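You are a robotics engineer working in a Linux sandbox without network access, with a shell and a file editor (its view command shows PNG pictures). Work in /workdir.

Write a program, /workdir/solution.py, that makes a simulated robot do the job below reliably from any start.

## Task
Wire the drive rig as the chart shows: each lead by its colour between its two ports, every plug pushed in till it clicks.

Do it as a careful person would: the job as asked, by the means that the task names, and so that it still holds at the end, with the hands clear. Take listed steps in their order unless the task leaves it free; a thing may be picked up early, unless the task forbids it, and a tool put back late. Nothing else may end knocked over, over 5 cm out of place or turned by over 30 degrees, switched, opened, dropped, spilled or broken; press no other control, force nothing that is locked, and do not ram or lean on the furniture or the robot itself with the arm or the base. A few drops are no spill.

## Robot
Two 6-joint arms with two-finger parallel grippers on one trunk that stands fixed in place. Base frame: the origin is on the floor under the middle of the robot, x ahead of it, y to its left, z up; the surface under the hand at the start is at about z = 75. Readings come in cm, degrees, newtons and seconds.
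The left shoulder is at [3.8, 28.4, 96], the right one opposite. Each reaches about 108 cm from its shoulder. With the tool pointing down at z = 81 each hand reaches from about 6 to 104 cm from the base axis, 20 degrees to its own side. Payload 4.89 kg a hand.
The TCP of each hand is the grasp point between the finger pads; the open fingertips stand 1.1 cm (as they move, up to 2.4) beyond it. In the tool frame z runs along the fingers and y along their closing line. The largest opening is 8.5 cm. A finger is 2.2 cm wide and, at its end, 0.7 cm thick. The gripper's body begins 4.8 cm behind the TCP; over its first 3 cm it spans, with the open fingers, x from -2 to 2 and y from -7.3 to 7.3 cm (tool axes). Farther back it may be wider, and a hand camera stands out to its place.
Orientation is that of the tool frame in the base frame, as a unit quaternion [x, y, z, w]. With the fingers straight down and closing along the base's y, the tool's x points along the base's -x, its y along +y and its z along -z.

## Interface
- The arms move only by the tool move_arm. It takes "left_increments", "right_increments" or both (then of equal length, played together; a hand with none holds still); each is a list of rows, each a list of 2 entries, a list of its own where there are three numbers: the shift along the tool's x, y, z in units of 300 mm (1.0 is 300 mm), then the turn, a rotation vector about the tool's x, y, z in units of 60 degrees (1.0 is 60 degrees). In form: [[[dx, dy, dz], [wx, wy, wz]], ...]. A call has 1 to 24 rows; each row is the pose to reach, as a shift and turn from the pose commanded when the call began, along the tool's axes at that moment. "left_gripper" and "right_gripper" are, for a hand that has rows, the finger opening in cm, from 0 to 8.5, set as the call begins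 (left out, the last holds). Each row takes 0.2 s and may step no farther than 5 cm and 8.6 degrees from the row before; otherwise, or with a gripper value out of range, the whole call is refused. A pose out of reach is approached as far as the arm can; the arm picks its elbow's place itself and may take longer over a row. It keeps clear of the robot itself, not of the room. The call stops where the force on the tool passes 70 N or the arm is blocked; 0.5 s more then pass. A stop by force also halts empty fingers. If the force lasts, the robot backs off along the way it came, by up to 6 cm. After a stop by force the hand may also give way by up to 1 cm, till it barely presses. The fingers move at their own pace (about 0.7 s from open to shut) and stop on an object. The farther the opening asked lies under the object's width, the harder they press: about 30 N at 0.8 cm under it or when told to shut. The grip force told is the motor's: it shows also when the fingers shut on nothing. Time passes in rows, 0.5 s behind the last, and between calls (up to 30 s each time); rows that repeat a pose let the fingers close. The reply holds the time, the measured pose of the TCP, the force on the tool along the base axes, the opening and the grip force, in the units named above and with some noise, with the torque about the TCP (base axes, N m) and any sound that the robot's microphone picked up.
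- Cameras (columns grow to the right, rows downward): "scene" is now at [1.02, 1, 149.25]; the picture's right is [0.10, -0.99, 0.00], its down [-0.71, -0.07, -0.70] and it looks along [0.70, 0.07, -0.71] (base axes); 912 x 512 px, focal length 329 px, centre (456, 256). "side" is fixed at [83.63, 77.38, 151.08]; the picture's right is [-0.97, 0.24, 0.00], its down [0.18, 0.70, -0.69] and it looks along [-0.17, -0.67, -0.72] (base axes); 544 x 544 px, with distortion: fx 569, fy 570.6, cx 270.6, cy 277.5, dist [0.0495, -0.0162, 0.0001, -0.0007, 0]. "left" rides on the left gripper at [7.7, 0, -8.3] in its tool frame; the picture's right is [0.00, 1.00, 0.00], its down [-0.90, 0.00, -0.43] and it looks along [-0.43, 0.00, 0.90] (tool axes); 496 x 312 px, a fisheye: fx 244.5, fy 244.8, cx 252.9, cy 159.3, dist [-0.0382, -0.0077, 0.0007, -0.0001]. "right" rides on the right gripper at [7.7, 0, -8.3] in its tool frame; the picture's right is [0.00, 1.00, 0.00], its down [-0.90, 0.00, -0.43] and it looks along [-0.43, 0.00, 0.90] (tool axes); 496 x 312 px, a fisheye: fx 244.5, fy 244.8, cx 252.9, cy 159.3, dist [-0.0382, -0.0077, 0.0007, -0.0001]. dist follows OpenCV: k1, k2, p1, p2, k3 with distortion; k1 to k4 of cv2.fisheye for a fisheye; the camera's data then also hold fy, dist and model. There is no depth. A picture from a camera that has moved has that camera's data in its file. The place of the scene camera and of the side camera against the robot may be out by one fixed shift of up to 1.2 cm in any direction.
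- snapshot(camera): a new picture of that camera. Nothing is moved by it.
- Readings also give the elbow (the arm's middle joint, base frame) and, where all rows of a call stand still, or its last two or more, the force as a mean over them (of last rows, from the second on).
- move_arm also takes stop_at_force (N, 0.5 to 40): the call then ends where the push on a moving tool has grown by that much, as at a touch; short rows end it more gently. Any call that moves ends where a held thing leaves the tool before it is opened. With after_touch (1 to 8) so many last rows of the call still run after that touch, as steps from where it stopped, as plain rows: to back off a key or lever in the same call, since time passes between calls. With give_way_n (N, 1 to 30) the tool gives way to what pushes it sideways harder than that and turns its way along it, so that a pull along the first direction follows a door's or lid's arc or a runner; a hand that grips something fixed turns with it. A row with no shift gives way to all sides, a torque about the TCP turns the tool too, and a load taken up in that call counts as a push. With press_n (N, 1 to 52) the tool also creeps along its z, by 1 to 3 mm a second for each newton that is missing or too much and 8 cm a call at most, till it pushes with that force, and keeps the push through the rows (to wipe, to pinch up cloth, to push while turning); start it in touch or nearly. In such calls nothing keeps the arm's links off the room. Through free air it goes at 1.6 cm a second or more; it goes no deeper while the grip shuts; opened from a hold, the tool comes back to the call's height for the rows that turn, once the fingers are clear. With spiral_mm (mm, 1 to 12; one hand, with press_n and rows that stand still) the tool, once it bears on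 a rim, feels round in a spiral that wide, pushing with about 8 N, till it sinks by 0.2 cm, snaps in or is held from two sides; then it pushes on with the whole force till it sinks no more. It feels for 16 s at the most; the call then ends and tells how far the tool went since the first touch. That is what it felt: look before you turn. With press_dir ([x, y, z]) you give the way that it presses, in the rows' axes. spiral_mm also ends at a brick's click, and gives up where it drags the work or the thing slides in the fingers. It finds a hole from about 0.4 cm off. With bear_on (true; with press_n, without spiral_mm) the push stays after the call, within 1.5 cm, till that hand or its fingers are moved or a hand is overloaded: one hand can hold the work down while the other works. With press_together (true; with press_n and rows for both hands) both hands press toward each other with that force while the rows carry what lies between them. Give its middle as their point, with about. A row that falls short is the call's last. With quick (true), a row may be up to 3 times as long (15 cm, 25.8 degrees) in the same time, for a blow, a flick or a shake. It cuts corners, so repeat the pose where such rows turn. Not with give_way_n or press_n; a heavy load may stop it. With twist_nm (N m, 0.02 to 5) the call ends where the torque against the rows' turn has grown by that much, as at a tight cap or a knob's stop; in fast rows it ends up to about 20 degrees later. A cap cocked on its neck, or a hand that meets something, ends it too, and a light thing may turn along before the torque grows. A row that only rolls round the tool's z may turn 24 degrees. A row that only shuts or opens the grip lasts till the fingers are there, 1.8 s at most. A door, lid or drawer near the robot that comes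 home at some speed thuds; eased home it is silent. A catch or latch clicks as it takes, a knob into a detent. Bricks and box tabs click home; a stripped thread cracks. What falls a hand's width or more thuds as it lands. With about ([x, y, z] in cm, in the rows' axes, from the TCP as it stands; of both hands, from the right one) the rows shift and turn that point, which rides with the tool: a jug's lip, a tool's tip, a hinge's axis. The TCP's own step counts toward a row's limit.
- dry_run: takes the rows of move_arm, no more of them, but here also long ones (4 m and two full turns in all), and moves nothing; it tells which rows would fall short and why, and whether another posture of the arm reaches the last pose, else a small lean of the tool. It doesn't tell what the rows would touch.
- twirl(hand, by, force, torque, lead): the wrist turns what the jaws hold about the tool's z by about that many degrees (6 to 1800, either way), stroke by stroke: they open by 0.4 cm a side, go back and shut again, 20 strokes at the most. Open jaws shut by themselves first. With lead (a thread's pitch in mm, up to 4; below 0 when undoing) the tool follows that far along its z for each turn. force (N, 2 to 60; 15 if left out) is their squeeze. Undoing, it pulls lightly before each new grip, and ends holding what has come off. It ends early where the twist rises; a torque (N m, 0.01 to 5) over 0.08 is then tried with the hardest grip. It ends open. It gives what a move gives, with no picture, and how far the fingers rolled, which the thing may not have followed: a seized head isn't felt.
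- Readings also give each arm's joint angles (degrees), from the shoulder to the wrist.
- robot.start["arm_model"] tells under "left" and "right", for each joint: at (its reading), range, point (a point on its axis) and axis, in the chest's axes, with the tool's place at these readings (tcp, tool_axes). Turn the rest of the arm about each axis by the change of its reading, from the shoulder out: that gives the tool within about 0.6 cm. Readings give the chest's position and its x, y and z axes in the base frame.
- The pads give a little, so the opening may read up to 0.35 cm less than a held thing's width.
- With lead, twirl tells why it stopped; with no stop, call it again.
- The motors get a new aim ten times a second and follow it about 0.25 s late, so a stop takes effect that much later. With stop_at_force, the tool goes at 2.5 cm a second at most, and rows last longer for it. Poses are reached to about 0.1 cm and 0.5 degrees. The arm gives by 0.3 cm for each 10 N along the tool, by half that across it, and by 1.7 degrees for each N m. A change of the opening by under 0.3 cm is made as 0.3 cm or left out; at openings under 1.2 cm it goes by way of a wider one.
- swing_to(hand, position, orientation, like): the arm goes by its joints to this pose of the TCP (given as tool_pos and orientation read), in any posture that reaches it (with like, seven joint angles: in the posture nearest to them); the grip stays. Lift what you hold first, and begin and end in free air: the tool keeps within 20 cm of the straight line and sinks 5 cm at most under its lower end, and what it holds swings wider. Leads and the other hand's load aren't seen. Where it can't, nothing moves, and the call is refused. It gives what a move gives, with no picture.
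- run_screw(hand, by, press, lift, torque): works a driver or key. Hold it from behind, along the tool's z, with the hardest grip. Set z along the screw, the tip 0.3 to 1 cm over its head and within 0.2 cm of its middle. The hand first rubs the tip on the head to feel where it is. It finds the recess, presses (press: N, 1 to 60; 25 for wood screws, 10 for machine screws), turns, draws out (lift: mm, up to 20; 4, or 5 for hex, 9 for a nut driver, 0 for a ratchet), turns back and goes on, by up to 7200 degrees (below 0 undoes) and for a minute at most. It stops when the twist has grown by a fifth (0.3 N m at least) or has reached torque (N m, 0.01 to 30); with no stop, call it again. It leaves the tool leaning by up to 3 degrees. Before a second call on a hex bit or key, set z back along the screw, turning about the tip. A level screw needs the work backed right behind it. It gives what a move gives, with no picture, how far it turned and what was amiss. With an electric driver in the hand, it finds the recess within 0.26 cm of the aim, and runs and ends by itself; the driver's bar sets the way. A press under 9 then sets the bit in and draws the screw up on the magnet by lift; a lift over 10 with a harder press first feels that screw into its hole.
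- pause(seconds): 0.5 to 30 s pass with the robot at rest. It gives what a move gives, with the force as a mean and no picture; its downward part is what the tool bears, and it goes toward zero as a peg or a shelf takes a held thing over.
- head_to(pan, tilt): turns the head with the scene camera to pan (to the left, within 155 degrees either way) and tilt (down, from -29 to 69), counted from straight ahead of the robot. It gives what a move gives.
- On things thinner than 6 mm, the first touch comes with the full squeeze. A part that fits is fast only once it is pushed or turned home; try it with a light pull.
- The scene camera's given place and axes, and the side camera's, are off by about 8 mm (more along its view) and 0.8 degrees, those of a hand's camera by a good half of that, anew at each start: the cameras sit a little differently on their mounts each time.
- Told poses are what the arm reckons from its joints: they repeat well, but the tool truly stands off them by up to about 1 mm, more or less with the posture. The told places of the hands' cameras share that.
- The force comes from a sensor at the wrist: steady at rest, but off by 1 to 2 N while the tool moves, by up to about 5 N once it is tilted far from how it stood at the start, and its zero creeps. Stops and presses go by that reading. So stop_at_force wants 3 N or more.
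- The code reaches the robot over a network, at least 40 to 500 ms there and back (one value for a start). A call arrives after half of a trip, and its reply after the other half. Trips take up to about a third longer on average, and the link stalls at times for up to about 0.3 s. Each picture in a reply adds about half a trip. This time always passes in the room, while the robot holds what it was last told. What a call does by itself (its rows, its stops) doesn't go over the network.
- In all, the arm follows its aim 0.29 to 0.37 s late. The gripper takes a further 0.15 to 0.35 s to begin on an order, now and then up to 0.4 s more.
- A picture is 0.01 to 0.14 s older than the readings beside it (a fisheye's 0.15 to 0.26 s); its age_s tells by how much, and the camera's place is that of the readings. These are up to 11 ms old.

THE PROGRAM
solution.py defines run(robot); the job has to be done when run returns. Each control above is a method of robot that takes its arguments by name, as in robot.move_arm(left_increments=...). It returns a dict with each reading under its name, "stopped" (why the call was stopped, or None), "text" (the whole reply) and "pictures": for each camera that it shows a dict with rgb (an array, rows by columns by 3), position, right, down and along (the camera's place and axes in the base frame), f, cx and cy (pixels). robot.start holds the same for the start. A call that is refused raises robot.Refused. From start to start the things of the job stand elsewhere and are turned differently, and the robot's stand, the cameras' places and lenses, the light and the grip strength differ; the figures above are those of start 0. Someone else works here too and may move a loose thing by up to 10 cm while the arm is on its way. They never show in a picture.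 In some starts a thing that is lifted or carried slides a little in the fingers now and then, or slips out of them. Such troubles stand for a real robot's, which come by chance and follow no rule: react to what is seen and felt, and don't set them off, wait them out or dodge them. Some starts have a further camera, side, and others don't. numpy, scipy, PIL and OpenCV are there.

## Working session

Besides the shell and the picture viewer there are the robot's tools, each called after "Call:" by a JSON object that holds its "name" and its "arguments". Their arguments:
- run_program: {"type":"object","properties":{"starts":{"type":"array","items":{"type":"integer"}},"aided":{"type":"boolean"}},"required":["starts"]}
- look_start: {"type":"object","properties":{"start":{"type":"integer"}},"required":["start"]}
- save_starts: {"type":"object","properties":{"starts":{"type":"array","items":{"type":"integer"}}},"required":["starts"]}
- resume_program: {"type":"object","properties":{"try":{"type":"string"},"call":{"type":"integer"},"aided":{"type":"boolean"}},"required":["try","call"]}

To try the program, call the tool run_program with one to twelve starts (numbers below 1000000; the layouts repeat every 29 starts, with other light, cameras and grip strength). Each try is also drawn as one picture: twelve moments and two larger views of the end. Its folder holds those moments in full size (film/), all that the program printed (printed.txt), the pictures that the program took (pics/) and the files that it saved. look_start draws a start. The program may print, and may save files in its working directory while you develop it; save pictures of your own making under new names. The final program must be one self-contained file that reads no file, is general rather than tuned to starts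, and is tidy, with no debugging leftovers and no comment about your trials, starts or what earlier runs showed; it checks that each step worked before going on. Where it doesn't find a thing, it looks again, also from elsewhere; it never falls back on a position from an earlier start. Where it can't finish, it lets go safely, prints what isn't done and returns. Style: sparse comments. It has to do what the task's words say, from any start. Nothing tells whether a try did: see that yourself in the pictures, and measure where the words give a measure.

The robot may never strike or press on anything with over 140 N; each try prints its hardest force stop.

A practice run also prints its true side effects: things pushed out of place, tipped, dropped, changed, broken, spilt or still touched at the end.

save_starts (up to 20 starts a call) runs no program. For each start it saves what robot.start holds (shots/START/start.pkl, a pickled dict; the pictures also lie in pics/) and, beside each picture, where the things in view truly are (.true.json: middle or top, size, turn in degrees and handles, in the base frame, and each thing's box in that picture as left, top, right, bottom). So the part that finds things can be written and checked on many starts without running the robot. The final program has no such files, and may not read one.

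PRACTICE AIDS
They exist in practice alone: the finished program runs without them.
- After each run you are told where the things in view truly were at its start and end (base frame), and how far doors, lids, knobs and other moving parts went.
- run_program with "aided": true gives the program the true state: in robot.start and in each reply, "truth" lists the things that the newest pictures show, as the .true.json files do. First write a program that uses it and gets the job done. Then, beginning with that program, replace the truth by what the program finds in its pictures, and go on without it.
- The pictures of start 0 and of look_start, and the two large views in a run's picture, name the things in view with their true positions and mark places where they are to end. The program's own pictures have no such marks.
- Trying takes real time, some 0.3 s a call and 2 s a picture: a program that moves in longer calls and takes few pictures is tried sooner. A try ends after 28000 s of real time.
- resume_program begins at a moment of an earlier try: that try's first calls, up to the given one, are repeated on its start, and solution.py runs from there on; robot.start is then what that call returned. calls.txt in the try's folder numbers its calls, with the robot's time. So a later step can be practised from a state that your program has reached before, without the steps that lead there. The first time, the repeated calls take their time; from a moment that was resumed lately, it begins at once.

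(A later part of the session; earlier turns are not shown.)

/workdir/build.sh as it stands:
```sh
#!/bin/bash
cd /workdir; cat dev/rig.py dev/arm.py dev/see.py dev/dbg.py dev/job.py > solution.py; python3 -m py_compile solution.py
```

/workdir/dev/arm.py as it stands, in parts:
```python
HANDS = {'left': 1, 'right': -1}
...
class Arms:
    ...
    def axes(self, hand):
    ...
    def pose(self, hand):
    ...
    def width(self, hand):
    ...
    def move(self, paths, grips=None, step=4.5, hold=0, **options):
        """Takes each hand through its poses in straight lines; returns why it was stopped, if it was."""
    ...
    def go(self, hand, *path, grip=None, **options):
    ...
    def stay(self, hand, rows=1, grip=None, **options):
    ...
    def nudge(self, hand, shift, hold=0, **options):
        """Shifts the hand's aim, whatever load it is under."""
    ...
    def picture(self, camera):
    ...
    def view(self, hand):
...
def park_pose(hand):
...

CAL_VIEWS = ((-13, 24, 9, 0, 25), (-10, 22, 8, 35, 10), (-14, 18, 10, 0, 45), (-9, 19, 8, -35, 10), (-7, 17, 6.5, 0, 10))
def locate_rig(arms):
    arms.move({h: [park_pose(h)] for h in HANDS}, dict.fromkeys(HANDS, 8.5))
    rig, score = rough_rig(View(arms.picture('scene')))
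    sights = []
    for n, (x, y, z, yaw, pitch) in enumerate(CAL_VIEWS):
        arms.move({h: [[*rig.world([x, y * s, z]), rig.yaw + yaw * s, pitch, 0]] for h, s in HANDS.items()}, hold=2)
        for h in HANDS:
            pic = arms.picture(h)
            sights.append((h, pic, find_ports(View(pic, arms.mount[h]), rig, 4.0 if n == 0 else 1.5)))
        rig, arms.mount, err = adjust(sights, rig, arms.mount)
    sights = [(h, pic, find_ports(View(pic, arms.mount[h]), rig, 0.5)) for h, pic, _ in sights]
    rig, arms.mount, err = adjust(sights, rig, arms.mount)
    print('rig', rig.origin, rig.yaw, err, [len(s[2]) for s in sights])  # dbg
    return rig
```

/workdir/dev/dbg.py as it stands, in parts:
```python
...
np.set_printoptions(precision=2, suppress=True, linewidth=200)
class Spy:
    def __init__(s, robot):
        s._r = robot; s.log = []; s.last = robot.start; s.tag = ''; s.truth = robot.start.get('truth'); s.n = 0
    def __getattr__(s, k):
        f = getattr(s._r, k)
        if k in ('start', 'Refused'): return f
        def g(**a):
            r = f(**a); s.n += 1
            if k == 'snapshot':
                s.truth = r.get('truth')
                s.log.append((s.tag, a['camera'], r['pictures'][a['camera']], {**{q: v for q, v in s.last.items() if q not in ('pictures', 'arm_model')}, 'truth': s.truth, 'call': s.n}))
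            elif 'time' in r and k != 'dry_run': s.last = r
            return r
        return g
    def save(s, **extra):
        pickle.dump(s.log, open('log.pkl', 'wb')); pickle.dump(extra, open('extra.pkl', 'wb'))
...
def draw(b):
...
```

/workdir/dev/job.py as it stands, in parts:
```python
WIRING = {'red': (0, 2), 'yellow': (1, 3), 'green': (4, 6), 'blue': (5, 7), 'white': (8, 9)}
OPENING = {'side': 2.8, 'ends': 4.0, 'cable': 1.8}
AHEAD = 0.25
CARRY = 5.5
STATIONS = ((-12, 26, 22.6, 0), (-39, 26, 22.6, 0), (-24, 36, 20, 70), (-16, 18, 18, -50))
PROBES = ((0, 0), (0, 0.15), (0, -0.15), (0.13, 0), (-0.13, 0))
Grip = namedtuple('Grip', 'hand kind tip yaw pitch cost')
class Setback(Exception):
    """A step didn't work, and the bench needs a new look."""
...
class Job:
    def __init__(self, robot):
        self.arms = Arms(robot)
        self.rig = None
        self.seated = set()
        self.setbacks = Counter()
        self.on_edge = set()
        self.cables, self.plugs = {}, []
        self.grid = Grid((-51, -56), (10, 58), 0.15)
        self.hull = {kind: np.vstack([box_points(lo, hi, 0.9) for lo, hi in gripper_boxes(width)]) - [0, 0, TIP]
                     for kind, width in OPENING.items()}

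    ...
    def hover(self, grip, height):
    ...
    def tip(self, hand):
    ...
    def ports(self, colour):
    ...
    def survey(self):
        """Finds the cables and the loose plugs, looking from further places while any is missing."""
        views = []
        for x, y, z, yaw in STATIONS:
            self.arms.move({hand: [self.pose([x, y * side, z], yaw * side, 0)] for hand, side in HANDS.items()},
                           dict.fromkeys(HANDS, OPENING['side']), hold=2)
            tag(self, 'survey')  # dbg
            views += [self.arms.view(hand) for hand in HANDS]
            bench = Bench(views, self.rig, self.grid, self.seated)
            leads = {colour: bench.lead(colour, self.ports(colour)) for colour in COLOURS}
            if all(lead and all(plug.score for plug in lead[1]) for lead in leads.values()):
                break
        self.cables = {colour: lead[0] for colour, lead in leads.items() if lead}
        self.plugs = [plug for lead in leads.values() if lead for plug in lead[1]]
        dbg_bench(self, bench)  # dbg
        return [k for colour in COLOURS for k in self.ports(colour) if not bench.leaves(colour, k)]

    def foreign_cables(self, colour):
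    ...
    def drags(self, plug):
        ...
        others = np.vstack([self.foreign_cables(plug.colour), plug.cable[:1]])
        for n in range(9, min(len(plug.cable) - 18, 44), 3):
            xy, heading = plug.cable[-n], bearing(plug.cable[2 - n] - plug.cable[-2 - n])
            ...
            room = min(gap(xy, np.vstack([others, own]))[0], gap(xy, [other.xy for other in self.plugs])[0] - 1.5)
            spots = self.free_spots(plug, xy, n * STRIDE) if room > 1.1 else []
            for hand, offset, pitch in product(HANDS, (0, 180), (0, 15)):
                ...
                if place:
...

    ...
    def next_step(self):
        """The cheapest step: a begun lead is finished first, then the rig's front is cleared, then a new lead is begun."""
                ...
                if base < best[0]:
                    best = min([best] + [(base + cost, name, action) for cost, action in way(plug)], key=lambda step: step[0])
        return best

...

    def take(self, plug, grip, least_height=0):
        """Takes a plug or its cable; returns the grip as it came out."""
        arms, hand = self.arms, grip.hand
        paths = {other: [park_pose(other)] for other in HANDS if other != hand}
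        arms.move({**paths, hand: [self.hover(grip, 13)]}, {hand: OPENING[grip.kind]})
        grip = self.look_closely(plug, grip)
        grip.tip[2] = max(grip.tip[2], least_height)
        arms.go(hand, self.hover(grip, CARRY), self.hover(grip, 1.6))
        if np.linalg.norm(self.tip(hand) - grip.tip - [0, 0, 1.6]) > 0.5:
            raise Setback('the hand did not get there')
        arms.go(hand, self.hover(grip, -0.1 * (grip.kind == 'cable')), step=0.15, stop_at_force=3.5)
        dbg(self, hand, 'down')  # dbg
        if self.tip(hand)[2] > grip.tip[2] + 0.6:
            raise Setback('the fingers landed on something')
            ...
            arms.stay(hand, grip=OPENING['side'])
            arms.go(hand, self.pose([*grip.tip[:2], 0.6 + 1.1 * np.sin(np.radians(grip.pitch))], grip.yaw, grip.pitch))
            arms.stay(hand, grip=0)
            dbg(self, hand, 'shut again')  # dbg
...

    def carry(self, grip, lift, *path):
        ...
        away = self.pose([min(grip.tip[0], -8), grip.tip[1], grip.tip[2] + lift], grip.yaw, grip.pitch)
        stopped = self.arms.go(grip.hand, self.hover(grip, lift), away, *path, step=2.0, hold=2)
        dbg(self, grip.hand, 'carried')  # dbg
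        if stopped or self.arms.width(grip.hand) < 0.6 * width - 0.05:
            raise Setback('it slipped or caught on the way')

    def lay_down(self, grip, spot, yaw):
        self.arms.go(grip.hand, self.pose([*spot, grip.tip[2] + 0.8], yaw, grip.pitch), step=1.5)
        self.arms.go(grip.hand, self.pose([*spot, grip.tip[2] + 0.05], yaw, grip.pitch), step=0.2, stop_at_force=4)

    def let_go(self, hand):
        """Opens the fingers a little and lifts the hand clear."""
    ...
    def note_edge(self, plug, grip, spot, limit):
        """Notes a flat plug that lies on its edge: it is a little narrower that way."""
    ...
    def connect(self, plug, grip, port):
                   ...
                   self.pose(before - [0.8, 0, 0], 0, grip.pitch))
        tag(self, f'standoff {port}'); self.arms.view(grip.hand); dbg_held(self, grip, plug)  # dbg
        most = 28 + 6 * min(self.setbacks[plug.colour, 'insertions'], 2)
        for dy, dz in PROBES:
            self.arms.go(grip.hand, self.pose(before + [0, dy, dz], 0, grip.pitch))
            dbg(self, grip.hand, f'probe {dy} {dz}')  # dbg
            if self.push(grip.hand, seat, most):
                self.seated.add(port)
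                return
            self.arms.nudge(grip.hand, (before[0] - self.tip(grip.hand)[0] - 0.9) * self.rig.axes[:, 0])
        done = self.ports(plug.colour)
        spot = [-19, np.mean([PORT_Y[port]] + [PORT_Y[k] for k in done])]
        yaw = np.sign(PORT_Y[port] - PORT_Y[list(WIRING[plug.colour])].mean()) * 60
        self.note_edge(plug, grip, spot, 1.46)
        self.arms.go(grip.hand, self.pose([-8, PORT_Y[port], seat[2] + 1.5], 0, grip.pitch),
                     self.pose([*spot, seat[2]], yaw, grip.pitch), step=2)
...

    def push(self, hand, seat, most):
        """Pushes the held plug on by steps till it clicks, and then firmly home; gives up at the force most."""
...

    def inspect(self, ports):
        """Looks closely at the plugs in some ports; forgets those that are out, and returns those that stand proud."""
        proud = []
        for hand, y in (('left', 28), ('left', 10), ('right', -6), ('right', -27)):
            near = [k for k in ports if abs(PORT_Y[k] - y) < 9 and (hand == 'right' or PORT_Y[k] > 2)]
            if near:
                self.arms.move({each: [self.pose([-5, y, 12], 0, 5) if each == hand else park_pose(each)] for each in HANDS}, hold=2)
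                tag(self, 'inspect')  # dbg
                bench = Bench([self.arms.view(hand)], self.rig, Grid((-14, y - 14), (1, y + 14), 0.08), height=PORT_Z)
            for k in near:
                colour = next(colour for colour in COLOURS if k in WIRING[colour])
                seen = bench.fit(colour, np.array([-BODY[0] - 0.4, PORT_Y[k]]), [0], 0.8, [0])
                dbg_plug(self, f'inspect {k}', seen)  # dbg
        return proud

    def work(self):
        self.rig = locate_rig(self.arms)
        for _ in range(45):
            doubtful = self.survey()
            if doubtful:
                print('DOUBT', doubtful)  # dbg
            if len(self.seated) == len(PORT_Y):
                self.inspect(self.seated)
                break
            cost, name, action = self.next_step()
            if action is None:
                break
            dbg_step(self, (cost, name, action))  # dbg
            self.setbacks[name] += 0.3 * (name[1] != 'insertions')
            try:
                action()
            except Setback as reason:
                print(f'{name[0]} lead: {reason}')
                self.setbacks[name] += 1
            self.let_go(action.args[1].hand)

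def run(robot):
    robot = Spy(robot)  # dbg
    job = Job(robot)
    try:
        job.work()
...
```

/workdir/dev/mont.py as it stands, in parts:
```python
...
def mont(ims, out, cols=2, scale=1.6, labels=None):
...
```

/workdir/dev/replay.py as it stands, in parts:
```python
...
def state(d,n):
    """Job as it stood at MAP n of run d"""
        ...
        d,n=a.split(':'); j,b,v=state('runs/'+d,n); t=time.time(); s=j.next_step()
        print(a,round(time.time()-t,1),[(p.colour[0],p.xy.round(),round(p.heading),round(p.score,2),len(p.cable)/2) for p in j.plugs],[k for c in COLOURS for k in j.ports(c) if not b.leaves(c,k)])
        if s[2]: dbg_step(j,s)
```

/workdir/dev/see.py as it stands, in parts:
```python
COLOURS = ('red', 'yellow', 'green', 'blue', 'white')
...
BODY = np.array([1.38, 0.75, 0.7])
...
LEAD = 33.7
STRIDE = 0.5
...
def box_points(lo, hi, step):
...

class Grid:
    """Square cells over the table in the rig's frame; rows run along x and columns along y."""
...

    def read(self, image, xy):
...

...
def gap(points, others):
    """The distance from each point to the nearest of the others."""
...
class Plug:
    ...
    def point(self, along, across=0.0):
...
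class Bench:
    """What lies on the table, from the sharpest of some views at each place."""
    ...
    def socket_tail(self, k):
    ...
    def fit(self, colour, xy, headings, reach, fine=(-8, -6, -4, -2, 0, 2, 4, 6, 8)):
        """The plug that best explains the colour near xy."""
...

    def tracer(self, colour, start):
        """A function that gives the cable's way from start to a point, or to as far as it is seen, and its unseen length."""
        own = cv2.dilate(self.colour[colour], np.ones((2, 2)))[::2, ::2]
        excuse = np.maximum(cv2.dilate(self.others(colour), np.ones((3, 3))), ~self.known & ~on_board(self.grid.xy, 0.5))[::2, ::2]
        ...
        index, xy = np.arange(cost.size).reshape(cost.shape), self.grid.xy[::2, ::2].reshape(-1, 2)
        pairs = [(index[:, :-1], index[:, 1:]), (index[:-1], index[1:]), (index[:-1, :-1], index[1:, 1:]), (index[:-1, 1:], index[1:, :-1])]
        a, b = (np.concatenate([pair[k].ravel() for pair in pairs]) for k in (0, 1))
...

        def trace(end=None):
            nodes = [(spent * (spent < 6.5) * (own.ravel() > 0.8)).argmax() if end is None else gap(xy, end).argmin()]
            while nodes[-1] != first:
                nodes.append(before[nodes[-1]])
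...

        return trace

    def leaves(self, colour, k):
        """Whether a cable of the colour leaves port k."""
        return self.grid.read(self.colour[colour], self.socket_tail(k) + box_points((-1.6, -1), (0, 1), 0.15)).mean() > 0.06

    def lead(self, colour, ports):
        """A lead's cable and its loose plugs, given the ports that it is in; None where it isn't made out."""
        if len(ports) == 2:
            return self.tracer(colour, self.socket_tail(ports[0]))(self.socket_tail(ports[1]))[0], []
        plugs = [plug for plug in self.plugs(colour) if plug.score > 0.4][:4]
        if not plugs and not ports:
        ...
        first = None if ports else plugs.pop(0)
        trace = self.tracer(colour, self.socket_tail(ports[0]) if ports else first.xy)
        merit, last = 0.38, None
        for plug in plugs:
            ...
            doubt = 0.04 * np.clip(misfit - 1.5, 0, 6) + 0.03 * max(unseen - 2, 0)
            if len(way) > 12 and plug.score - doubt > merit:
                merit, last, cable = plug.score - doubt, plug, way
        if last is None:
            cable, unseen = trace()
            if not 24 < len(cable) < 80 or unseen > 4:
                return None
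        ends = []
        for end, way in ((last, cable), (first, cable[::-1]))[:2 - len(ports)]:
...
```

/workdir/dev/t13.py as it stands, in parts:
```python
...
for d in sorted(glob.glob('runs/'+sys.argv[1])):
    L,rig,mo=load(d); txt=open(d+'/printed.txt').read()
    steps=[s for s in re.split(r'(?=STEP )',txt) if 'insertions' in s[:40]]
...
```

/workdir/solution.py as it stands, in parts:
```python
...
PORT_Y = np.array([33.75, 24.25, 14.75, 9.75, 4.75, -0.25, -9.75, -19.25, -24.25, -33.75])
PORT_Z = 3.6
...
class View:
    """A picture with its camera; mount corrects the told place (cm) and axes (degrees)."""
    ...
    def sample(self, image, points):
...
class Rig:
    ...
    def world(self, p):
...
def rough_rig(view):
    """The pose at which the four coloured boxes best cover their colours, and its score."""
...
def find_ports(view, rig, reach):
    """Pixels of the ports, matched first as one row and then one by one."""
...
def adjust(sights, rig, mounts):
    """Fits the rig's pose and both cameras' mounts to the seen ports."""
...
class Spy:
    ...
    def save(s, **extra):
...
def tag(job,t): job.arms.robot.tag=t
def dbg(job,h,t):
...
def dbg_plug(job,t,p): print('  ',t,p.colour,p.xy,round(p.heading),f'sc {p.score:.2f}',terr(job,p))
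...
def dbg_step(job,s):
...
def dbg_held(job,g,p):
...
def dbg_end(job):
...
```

View /workdir/v/a.png

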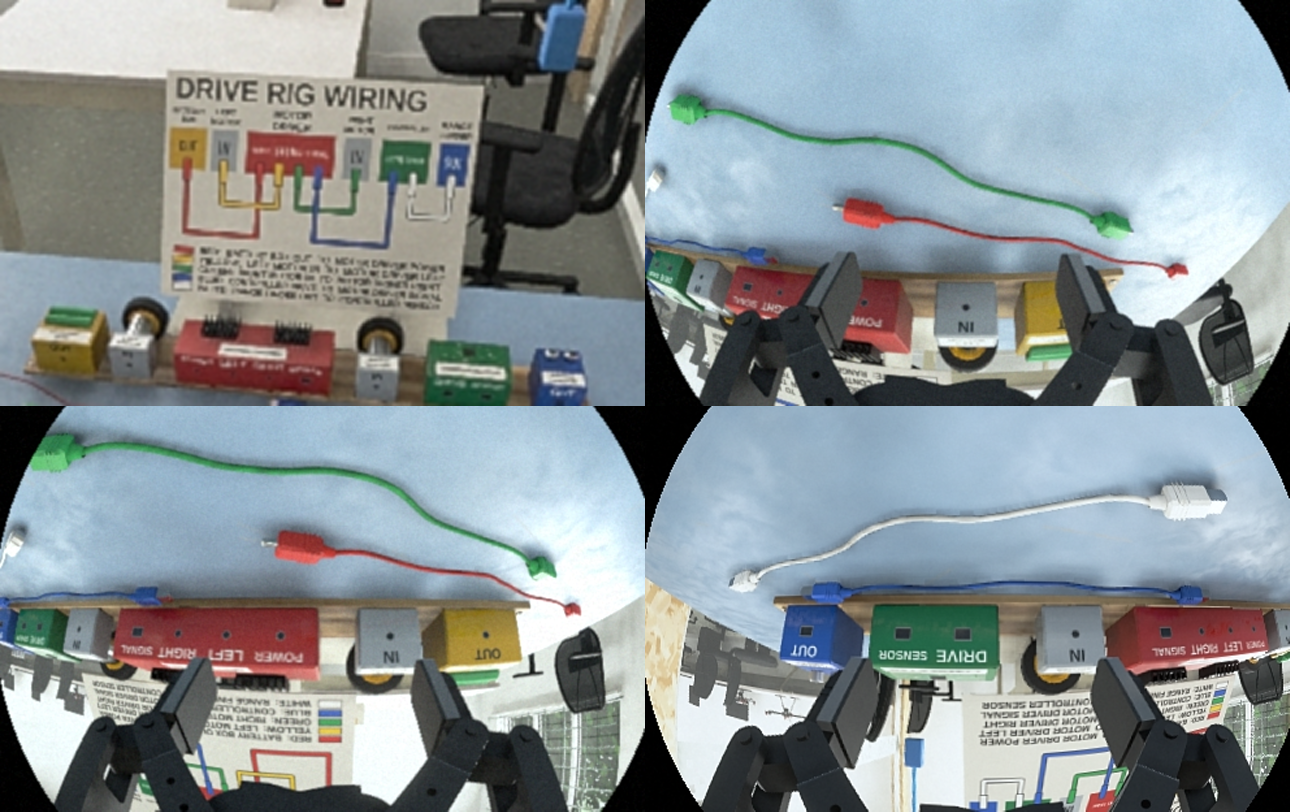

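```bash
cd /workdir && mkdir -p old && cp solution.py old/sol_008.py && cp -r dev old/dev_008 && python3 - <<'E'
import re
def sub(path, pairs):
    s=open(path).read()
    for a,b in pairs:
        assert s.count(a)==1,(path,a,s.count(a))
        s=s.replace(a,b)
    open(path,'w').write(s)

s=open('dev/arm.py').read()
i=s.index('CAL_VIEWS =')
s=s[:i]+'''CAL_VIEWS = ((-13, 24, 9, 0, 25), (-10, 22, 8, 35, 10), (-14, 18, 10, 0, 45), (-9, 19, 8, -35, 10), (-7, 17, 6.5, 0, 10))

def survey_ports(arms, rig):
    """Refines a rough pose of the rig, and the hand cameras' mounts, on the ports; None where too few of them fit."""
    sights, mounts = [], {hand: np.zeros(6) for hand in HANDS}
    for x, y, z, yaw, pitch in CAL_VIEWS:
        arms.move({hand: [[*rig.world([x, y * side, z]), rig.yaw + yaw * side, pitch, 0]] for hand, side in HANDS.items()}, hold=2)
        reach = 1.5 if sum(len(found) for _, _, found in sights) > 2 else 4.0
        for hand in HANDS:
            pic = arms.picture(hand)
            sights.append((hand, pic, find_ports(View(pic, mounts[hand]), rig, reach)))
        if not any(found for _, _, found in sights):
            return None
        rig, mounts, _ = adjust(sights, rig, mounts)
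    sights = [(hand, pic, find_ports(View(pic, mounts[hand]), rig, 0.5)) for hand, pic, _ in sights]
    if len({k for _, _, found in sights for k in found}) < 7:
        return None
    rig, arms.mount, error = adjust(sights, rig, mounts)
    print('rig', rig.origin, rig.yaw, error, [len(s[2]) for s in sights])  # dbg
    return rig if error < 0.5 else None

def locate_rig(arms):
    """Finds the rig with the head camera and then the hand cameras, turning the head elsewhere if need be."""
    for head in (None, (0, 42), (20, 36), (-20, 36)):
        arms.move({hand: [park_pose(hand)] for hand in HANDS}, dict.fromkeys(HANDS, 8.5))
        if head:
            arms.robot.head_to(pan=head[0], tilt=head[1])
        rough, score = rough_rig(View(arms.picture('scene')))
        rig = score > 0.45 and survey_ports(arms, rough)
        if rig:
            return rig
    return None
'''
open('dev/arm.py','w').write(s)

sub('dev/see.py',[
('''class Grid:''','''def finger_offset(view, at, axes):
    """How far along the tool's y the camera sees the middle between the fingertips, found by their mirror symmetry."""
    y, z = np.meshgrid(np.arange(-120, 121) * 0.02, np.arange(0.4, 2.0, 0.05))
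    patch = view.sample(view.rgb.max(-1).astype(np.float32), np.dstack([np.full(y.shape, 1.1), y, z]) @ axes.T + at)
    edges = np.clip(np.gradient(cv2.GaussianBlur(np.log(patch + 20), (0, 0), 1.5), axis=1), -0.02, 0.02)
    response = cv2.matchTemplate(edges, -edges[:, -41:39:-1], cv2.TM_CCOEFF_NORMED)[0]
    return (response.argmax() - 40) * 0.01 if response.max() > 0.5 else 0.0

class Grid:'''),
('''    def leaves(self, colour, k):
        """Whether a cable of the colour leaves port k."""
        return self.grid.read(self.colour[colour], self.socket_tail(k) + box_points((-1.6, -1), (0, 1), 0.15)).mean() > 0.06

''',''),
('''its loose plugs, given the ports that it is in; None where it isn't made out."""''',
 '''its loose plugs (a hidden one has the score 0), given the ports that it is in; None if it isn't seen."""'''),
('''        if last is None:
            cable, unseen = trace()
            if not 24 < len(cable) < 80 or unseen > 4:
                return None
''','''        outward = trace()[0]
        if last is None:
            cable = outward
        elif len(cable) < min(len(outward) - 6, 50):
            # The way cut across a hairpin: take it round the far bend.
            cable = np.vstack([outward[:-1], self.tracer(colour, outward[-1])(last.xy)[0]])
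        if len(cable) < 12:
            return None
'''),
('''len(way) > 12 and plug.score - doubt > merit''','''np.linalg.norm(plug.xy - way[0]) > 1.2 and plug.score - doubt > merit'''),
])

sub('dev/job.py',[
('''PROBES = ((0, 0), (0, 0.15), (0, -0.15), (0.13, 0), (-0.13, 0))''',
 '''PROBES = ((0, 0, 0), (0, 0.12, 6), (0, -0.17, 0), (0.15, 0, 0), (-0.15, 0, 0))'''),
('''        self.cables, self.plugs = {}, []
''','''        self.cables, self.plugs = {}, []
        self.impasses = 0
        self.chance = np.random.default_rng(0)
'''),
('''        for x, y, z, yaw in STATIONS:
''','''        for x, y, z, yaw in STATIONS + self.chance.uniform(-1, 1, 4) * [3, 5, 1, 25] * min(self.impasses, 1):
'''),
('''        return [k for colour in COLOURS for k in self.ports(colour) if not bench.leaves(colour, k)]
''',''),
('''        for n in range(9, min(len(plug.cable) - 18, 44), 3):''','''        for n in range(9, min(len(plug.cable) - (6 if self.impasses else 18), 44), 3):'''),
('''if room > 1.1 else []''','''if room > 1.1 - 0.4 * self.impasses else []'''),
('''                    best = min([best] + [(base + cost, name, action) for cost, action in way(plug)], key=lambda step: step[0])
''','''                    steps = [(base + cost + self.setbacks[name] * self.chance.random(), name, action) for cost, action in way(plug)]
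                    best = min([best] + steps, key=lambda step: step[0])
'''),
('''        arms.go(hand, self.hover(grip, CARRY), self.hover(grip, 1.6))
        if np.linalg.norm(self.tip(hand) - grip.tip - [0, 0, 1.6]) > 0.5:
            raise Setback('the hand did not get there')
        arms.go(hand, self.hover(grip, -0.1 * (grip.kind == 'cable')), step=0.15, stop_at_force=3.5)
        dbg(self, hand, 'down')  # dbg
''','''        return self.pinch(grip)

    def pinch(self, grip):
        """Comes down gently and shuts the fingers; returns the grip as it came out."""
        arms, hand = self.arms, grip.hand
        arms.go(hand, self.hover(grip, CARRY), self.hover(grip, 3))
        if np.linalg.norm(self.tip(hand) - grip.tip - [0, 0, 3]) > 0.6:
            raise Setback('the hand did not get there')
        heights = np.geomspace(3.8, 1 - 0.1 * (grip.kind == 'cable'), 12) - 1
        arms.go(hand, *[self.hover(grip, height) for height in heights], stop_at_force=3.5)
        dbg(self, hand, 'down')  # dbg
'''),
('''        """Takes a plug or its cable; returns the grip as it came out."""
        arms, hand = self.arms, grip.hand
        paths = {other: [park_pose(other)] for other in HANDS if other != hand}
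        arms.move({**paths, hand: [self.hover(grip, 13)]}, {hand: OPENING[grip.kind]})
''','''        """Takes a plug or its cable from the table."""
        self.send(grip.hand, self.hover(grip, 13), OPENING[grip.kind])
'''),
('''    def take(self, plug, grip, least_height=0):''','''    def send(self, hand, pose, opening):
        """Sends one hand to a pose and the other out of its way."""
        self.arms.move({each: [pose if each == hand else park_pose(each)] for each in HANDS}, {hand: opening}, hold=1)

    def take(self, plug, grip, least_height=0):'''),
('''            arms.go(hand, self.pose([*grip.tip[:2], 0.6 + 1.1 * np.sin(np.radians(grip.pitch))], grip.yaw, grip.pitch))
''','''            arms.go(hand, self.hover(grip, 0.4))
'''),
('''        stopped = self.arms.go(grip.hand, self.hover(grip, lift), away, *path, step=2.0, hold=2)
        dbg(self, grip.hand, 'carried')  # dbg
        if stopped or self.arms.width(grip.hand) < 0.6 * width - 0.05:
            raise Setback('it slipped or caught on the way')
''','''        stopped = self.arms.go(grip.hand, self.hover(grip, lift), away, *path, step=2.0, hold=2, stop_at_force=6)
        dbg(self, grip.hand, 'carried')  # dbg
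        if self.arms.width(grip.hand) < 0.6 * width - 0.05:
            raise Setback('it slipped out of the fingers')
        if stopped:
            x, y, z = 0.75 * self.tip(grip.hand) + 0.25 * grip.tip
            yaw = self.arms.pose(grip.hand)[3] - self.rig.yaw
            self.arms.go(grip.hand, self.pose([min(x, -8), y, z], yaw, grip.pitch), step=1)
            self.lay_down(grip, [min(x, -8), y], yaw)
            raise Setback('it caught on the way')
'''),
('''        self.arms.go(grip.hand, self.pose([*spot, grip.tip[2] + 0.8], yaw, grip.pitch), step=1.5)
        self.arms.go(grip.hand, self.pose([*spot, grip.tip[2] + 0.05], yaw, grip.pitch), step=0.2, stop_at_force=4)
''','''        self.arms.go(grip.hand, self.pose([*spot, grip.tip[2] + 1.2], yaw, grip.pitch), step=1.5)
        self.arms.go(grip.hand, self.pose([*spot, grip.tip[2] + 0.05], yaw, grip.pitch), step=0.2, stop_at_force=4)
'''),
('''        tag(self, f'standoff {port}'); self.arms.view(grip.hand); dbg_held(self, grip, plug)  # dbg
        most = 28 + 6 * min(self.setbacks[plug.colour, 'insertions'], 2)
        for dy, dz in PROBES:
            self.arms.go(grip.hand, self.pose(before + [0, dy, dz], 0, grip.pitch))
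            dbg(self, grip.hand, f'probe {dy} {dz}')  # dbg
            if self.push(grip.hand, seat, most):
                self.seated.add(port)
                return
            self.arms.nudge(grip.hand, (before[0] - self.tip(grip.hand)[0] - 0.9) * self.rig.axes[:, 0])
''','''        arms, hand, again = self.arms, grip.hand, min(self.setbacks[plug.colour, 'insertions'], 2)
        tag(self, f'standoff {port}')  # dbg
        before[1] -= finger_offset(arms.view(hand), arms.pose(hand)[:3], arms.axes(hand))
        dbg_held(self, grip, plug); seat[1] = before[1]  # dbg
        for dy, dz, pitch in np.array(PROBES) * (1 + 0.3 * again):
            arms.go(hand, self.pose(before + [0, dy, dz - 0.03 * pitch], 0, grip.pitch + pitch))
            dbg(self, hand, f'probe {dy} {dz} {pitch}')  # dbg
            if self.push(hand, seat, 28 + 6 * again):
                self.seated.add(port)
                return
            arms.nudge(hand, (before[0] - self.tip(hand)[0] - 1.2) * self.rig.axes[:, 0], hold=1)
            if arms.width(hand) < 1:
                self.let_go(hand)
                self.inspect([port])
                raise Setback('it slipped out of the fingers')
'''),
('''        self.note_edge(plug, grip, spot, 1.46)
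        self.arms.go(grip.hand, self.pose([-8,''','''        self.note_edge(plug, grip, spot, 1.46)
        arms.go(hand, self.pose([-8,'''),
])
s=open('dev/job.py').read()
i=s.index('    def inspect(self, ports):')
s=s[:i]+'''    def inspect(self, ports):
        """Looks down on some ports, notes which hold their plugs, and pushes home any plug that stands proud."""
        for hand, near in (('left', (0, 1)), ('left', (2, 3, 4)), ('right', (5, 6)), ('right', (7, 8, 9))):
            if not set(near) & set(ports):
                continue
            y, side = PORT_Y[list(near)].mean(), HANDS[hand]
            self.send(hand, self.pose([-4, y - 7.5 * side, 12], -90 * side, 0), OPENING['side'])
            self.arms.stay(hand, rows=2)
            tag(self, 'inspect')  # dbg
            bench = Bench([self.arms.view(hand)], self.rig, Grid((-10, y - 12), (2, y + 12), 0.08), height=PORT_Z)
            for k in set(near) & set(ports):
                colour = next(colour for colour in COLOURS if k in WIRING[colour])
                seen = bench.fit(colour, np.array([-BODY[0] - 0.4, PORT_Y[k]]), [0], 0.9, [0])
                dbg_plug(self, f'inspect {k}', seen)  # dbg

    def reseat(self, hand, port, x):
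        """Takes a plug that stands in its port at x and pushes it home."""
        grip = Grip(hand, 'side', np.array([x - AHEAD, PORT_Y[port], PORT_Z - 0.43]), 0, 8, 0)
        self.send(hand, self.hover(grip, 10), OPENING['side'])
        try:
            self.pinch(grip)
            self.push(hand, [-BODY[0] - AHEAD, *grip.tip[1:]], 30)
        except Setback as reason:
            print(f'port {port}: {reason}')
        self.let_go(hand)

    def work(self):
        """Returns whether every plug is home."""
        self.rig = locate_rig(self.arms)
        for _ in range(50 if self.rig else 0):
            action = None
            if len(self.seated) < len(PORT_Y):
                self.survey()
                cost, name, action = self.next_step()
            if action is None:
                self.inspect(range(len(PORT_Y)))
                self.impasses += 1
                if len(self.seated) == len(PORT_Y) or self.impasses > 4:
                    break
                continue
            dbg_step(self, (cost, name, action))  # dbg
            self.setbacks[name] += 0.3 * (name[1] != 'insertions')
            try:
                action()
                self.impasses = 0
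            except Setback as reason:
                print(f'{name[0]} lead: {reason}')
                self.setbacks[name] += 1
            self.let_go(action.args[1].hand)

def run(robot):
    robot = Spy(robot)  # dbg
    job = Job(robot)
    try:
        job.work()
    except robot.Refused as reason:
        print(f'The robot refused a call: {reason}')
    finally:  # dbg
        robot.save(rig=(*job.rig.origin, job.rig.yaw), mount=job.arms.mount)  # dbg
    for hand in HANDS:
        job.let_go(hand)
    job.arms.move({hand: [park_pose(hand)] for hand in HANDS})
    tag(job, 'end'); job.arms.picture('scene'); dbg_end(job)  # dbg
    undone = [colour for colour in COLOURS if len(job.ports(colour)) < 2]
    print(f'Not done: the {", ".join(undone)} lead.' if undone else 'All five leads are plugged in.')
'''
open('dev/job.py','w').write(s)
sub('dev/replay.py',[(",[k for c in COLOURS for k in j.ports(c) if not b.leaves(c,k)])",")")])
E
./build.sh && python3 dev/replay.py 007_start14:10 007_start14:9 008_start8:4 008_start2:6
```

```text
007_start14:10 0.0 [('g', array([-4.,  9.]), 68, 0.65, 12.0)]
007_start14:9 0.0 [('g', array([-7., 17.]), -78, 0.7, 34.0), ('g', array([-14.,  49.]), 103, 0.87, 34.0)]
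STEP ('green', 'drags') cost 13.5 t 0 left cable tip [-11.5   32.14   0.  ] yaw -76 pitch 0 -> [-35.  18.] -24.0
008_start8:4 0.2 [('r', array([-25.,  -0.]), -119, 0.72, 34.0), ('r', array([-15.,  31.]), 75, 0.82, 34.0), ('y', array([-23., -30.]), -76, 0.75, 33.5), ('y', array([-30.,   2.]), 101, 0.78, 33.5), ('g', array([-23.,   7.]), 81, 0.75, 33.5), ('g', array([-29., -23.]), -59, 0.87, 33.5), ('b', array([ -6., -11.]), 90, 0.83, 33.5), ('b', array([ -5., -43.]), -88, 0.84, 33.5), ('w', array([-27.,   2.]), 95, 0.77, 33.5), ('w', array([-14., -28.]), -68, 0.88, 33.5)]
STEP ('blue', 'shifts') cost 7.7 t 0 right ends tip [ -6.05 -10.63   0.85] yaw 0 pitch 25 -> [-29.   8.] 25.0
008_start2:6 0.1 [('r', array([-10.,  17.]), -107, 0.82, 34.5), ('r', array([ 1., 48.]), 70, 0.87, 34.5), ('y', array([-32.,  -0.]), 94, 0.77, 34.0), ('y', array([-31., -33.]), -87, 0.81, 34.0), ('g', array([-22.,   6.]), -110, 0.83, 34.5), ('g', array([-8., 36.]), 66, 0.86, 34.5), ('b', array([-23.,   2.]), 117, 0.76, 31.0)]
STEP ('blue', 'drags') cost 8.4 t 0 left cable tip [-19.77  -2.75   0.  ] yaw -55 pitch 0 -> [-21. -12.] 18.0
```

```bash
cd /workdir && cat > dev/t18.py <<'E'
exec(open('dev/replay.py').read().split("if __name__")[0])
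d,n=sys.argv[1].split(':'); j,b,v=state('runs/'+d,n)
im=draw(b); S=3
im=cv2.resize(im,None,fx=S,fy=S)
px=lambda xy:np.round(S*(np.asarray(xy)-b.grid.low)/b.grid.cell)[...,::-1].astype(np.int32)
for c,w in j.cables.items(): cv2.polylines(im,[px(w)],False,(255,0,255),1)
for p in j.plugs: cv2.arrowedLine(im,tuple(map(int,px(p.xy))),tuple(map(int,px(p.point(3.5)))),(0,255,255),2,tipLength=0.3)
c=sys.argv[2]
if j.ports(c):
    o=b.tracer(c,b.socket_tail(j.ports(c)[0]))()[0]; cv2.polylines(im,[px(o)],False,(0,255,255),1); print(len(o))
x0,x1,y0,y1=map(float,sys.argv[3:7]); a=px([x0,y0]); e=px([x1,y1])
crop=im[a[1]:e[1],a[0]:e[0]][::-1,::-1]
mont([crop]+[w.rgb for w in v[:2]],'v/a.png',3,1.0)
E
python3 dev/t18.py 007_start14:10 green -25 3 -5 25
```

```text
27
```

View /workdir/v/a.png

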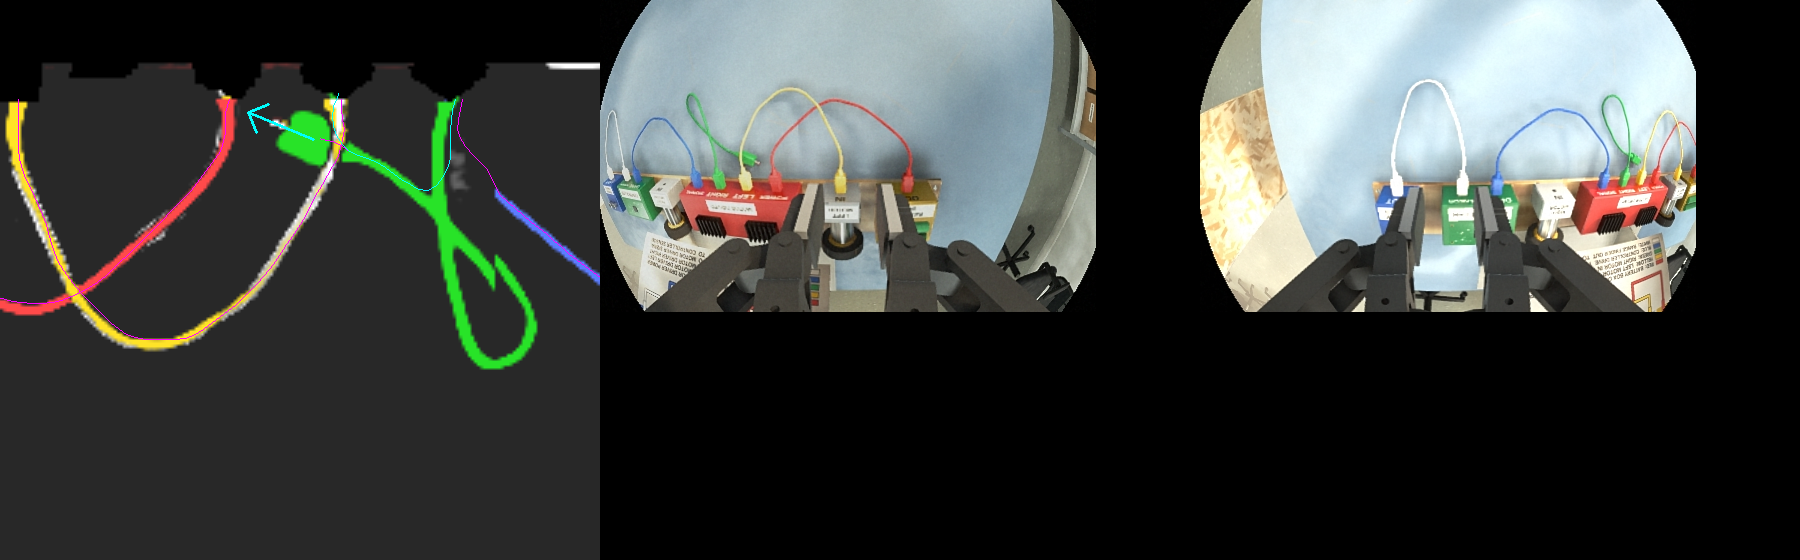

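```bash
cd /workdir && cat > dev/sub.py <<'E'
def sub(path, pairs):
    s=open(path).read()
    for a,b in pairs:
        assert s.count(a)==1,(path,a,s.count(a))
        s=s.replace(a,b)
    open(path,'w').write(s)
E
python3 - <<'E'
exec(open('dev/sub.py').read())
sub('dev/see.py',[
('''    def tracer(self, colour, start):
        """A function that gives the cable's way from start to a point, or to as far as it is seen, and its unseen length."""
''','''    def tracer(self, colour, start, used=np.zeros((0, 2))):
        """A function that gives a cable's way from start to a point and its unseen length; and the cable's points, far ones last."""
'''),
('''        pairs = [(index[:, :-1]''','''        cost += 0.3 * (gap(xy, used) < 0.7).reshape(cost.shape)
        pairs = [(index[:, :-1]'''),
('''        def trace(end=None):
            nodes = [(spent * (spent < 6.5) * (own.ravel() > 0.8)).argmax() if end is None else gap(xy, end).argmin()]
''','''        def trace(end):
            nodes = [gap(xy, end).argmin()]
'''),
('''        return trace

''','''        reached = np.r_[first, np.flatnonzero((spent < 6.5) & (own.ravel() > 0.8))]
        return trace, xy[reached[np.argsort(spent[reached])]]

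'''),
('''            return self.tracer(colour, self.socket_tail(ports[0]))(self.socket_tail(ports[1]))[0], []
''','''            trace, _ = self.tracer(colour, self.socket_tail(ports[0]))
            return trace(self.socket_tail(ports[1]))[0], []
'''),
('''        trace = self.tracer(colour, self.socket_tail(ports[0]) if ports else first.xy)
''','''        trace, reached = self.tracer(colour, self.socket_tail(ports[0]) if ports else first.xy)
'''),
('''        outward = trace()[0]
        if last is None:
            cable = outward
        elif len(cable) < min(len(outward) - 6, 50):
            # The way cut across a hairpin: take it round the far bend.
            cable = np.vstack([outward[:-1], self.tracer(colour, outward[-1])(last.xy)[0]])
''','''        if last is None:
            cable, _ = trace(reached[-1])
        elif len(cable) * STRIDE < LEAD - 9:
            # The way cut across a loop, so lead it round the far bend.
            bend = reached[gap(reached, cable).argmax()]
            outward, _ = trace(bend)
            back, _ = self.tracer(colour, bend, outward)[0](last.xy)
            cable = np.vstack([outward[:-1], back])
'''),
])
sub('dev/t18.py',[("    o=b.tracer(c,b.socket_tail(j.ports(c)[0]))()[0]; cv2.polylines(im,[px(o)],False,(0,255,255),1); print(len(o))","    pass")])
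E
./build.sh && python3 dev/replay.py 007_start14:10
```

```text
007_start14:10 0.0 [('g', array([-4.,  9.]), 68, 0.65, 30.5)]
STEP ('green', 'drags') cost 10.3 t 0 left cable tip [-11.71   1.6    0.  ] yaw 14 pitch 0 -> [-17.  -4.] -86.0
```

```bash
cd /workdir && python3 - <<'E'
exec(open('dev/sub.py').read())
sub('dev/dbg.py',[
('''class Spy:''','''import builtins
TOFILE=[False]
def print(*a,**k):
    if not TOFILE[0]: return builtins.print(*a,**k)
    with open('dbg.txt','a') as f: builtins.print(*a,file=f,**k)
    if str(a[0]).startswith(('Not done','All five','The robot')): builtins.print(*a)
class Spy:'''),
('''        s._r = robot;''','''        TOFILE[0]=True; s._r = robot;'''),
])
for f in ('dev/sum.py','dev/replay.py','dev/t13.py'):
    s=open(f).read().replace("d+'/printed.txt'","(glob.glob(d+'/dbg.txt')+[d+'/printed.txt'])[0]"); open(f,'w').write(s)
E
./build.sh
```

```text
(no output)
```

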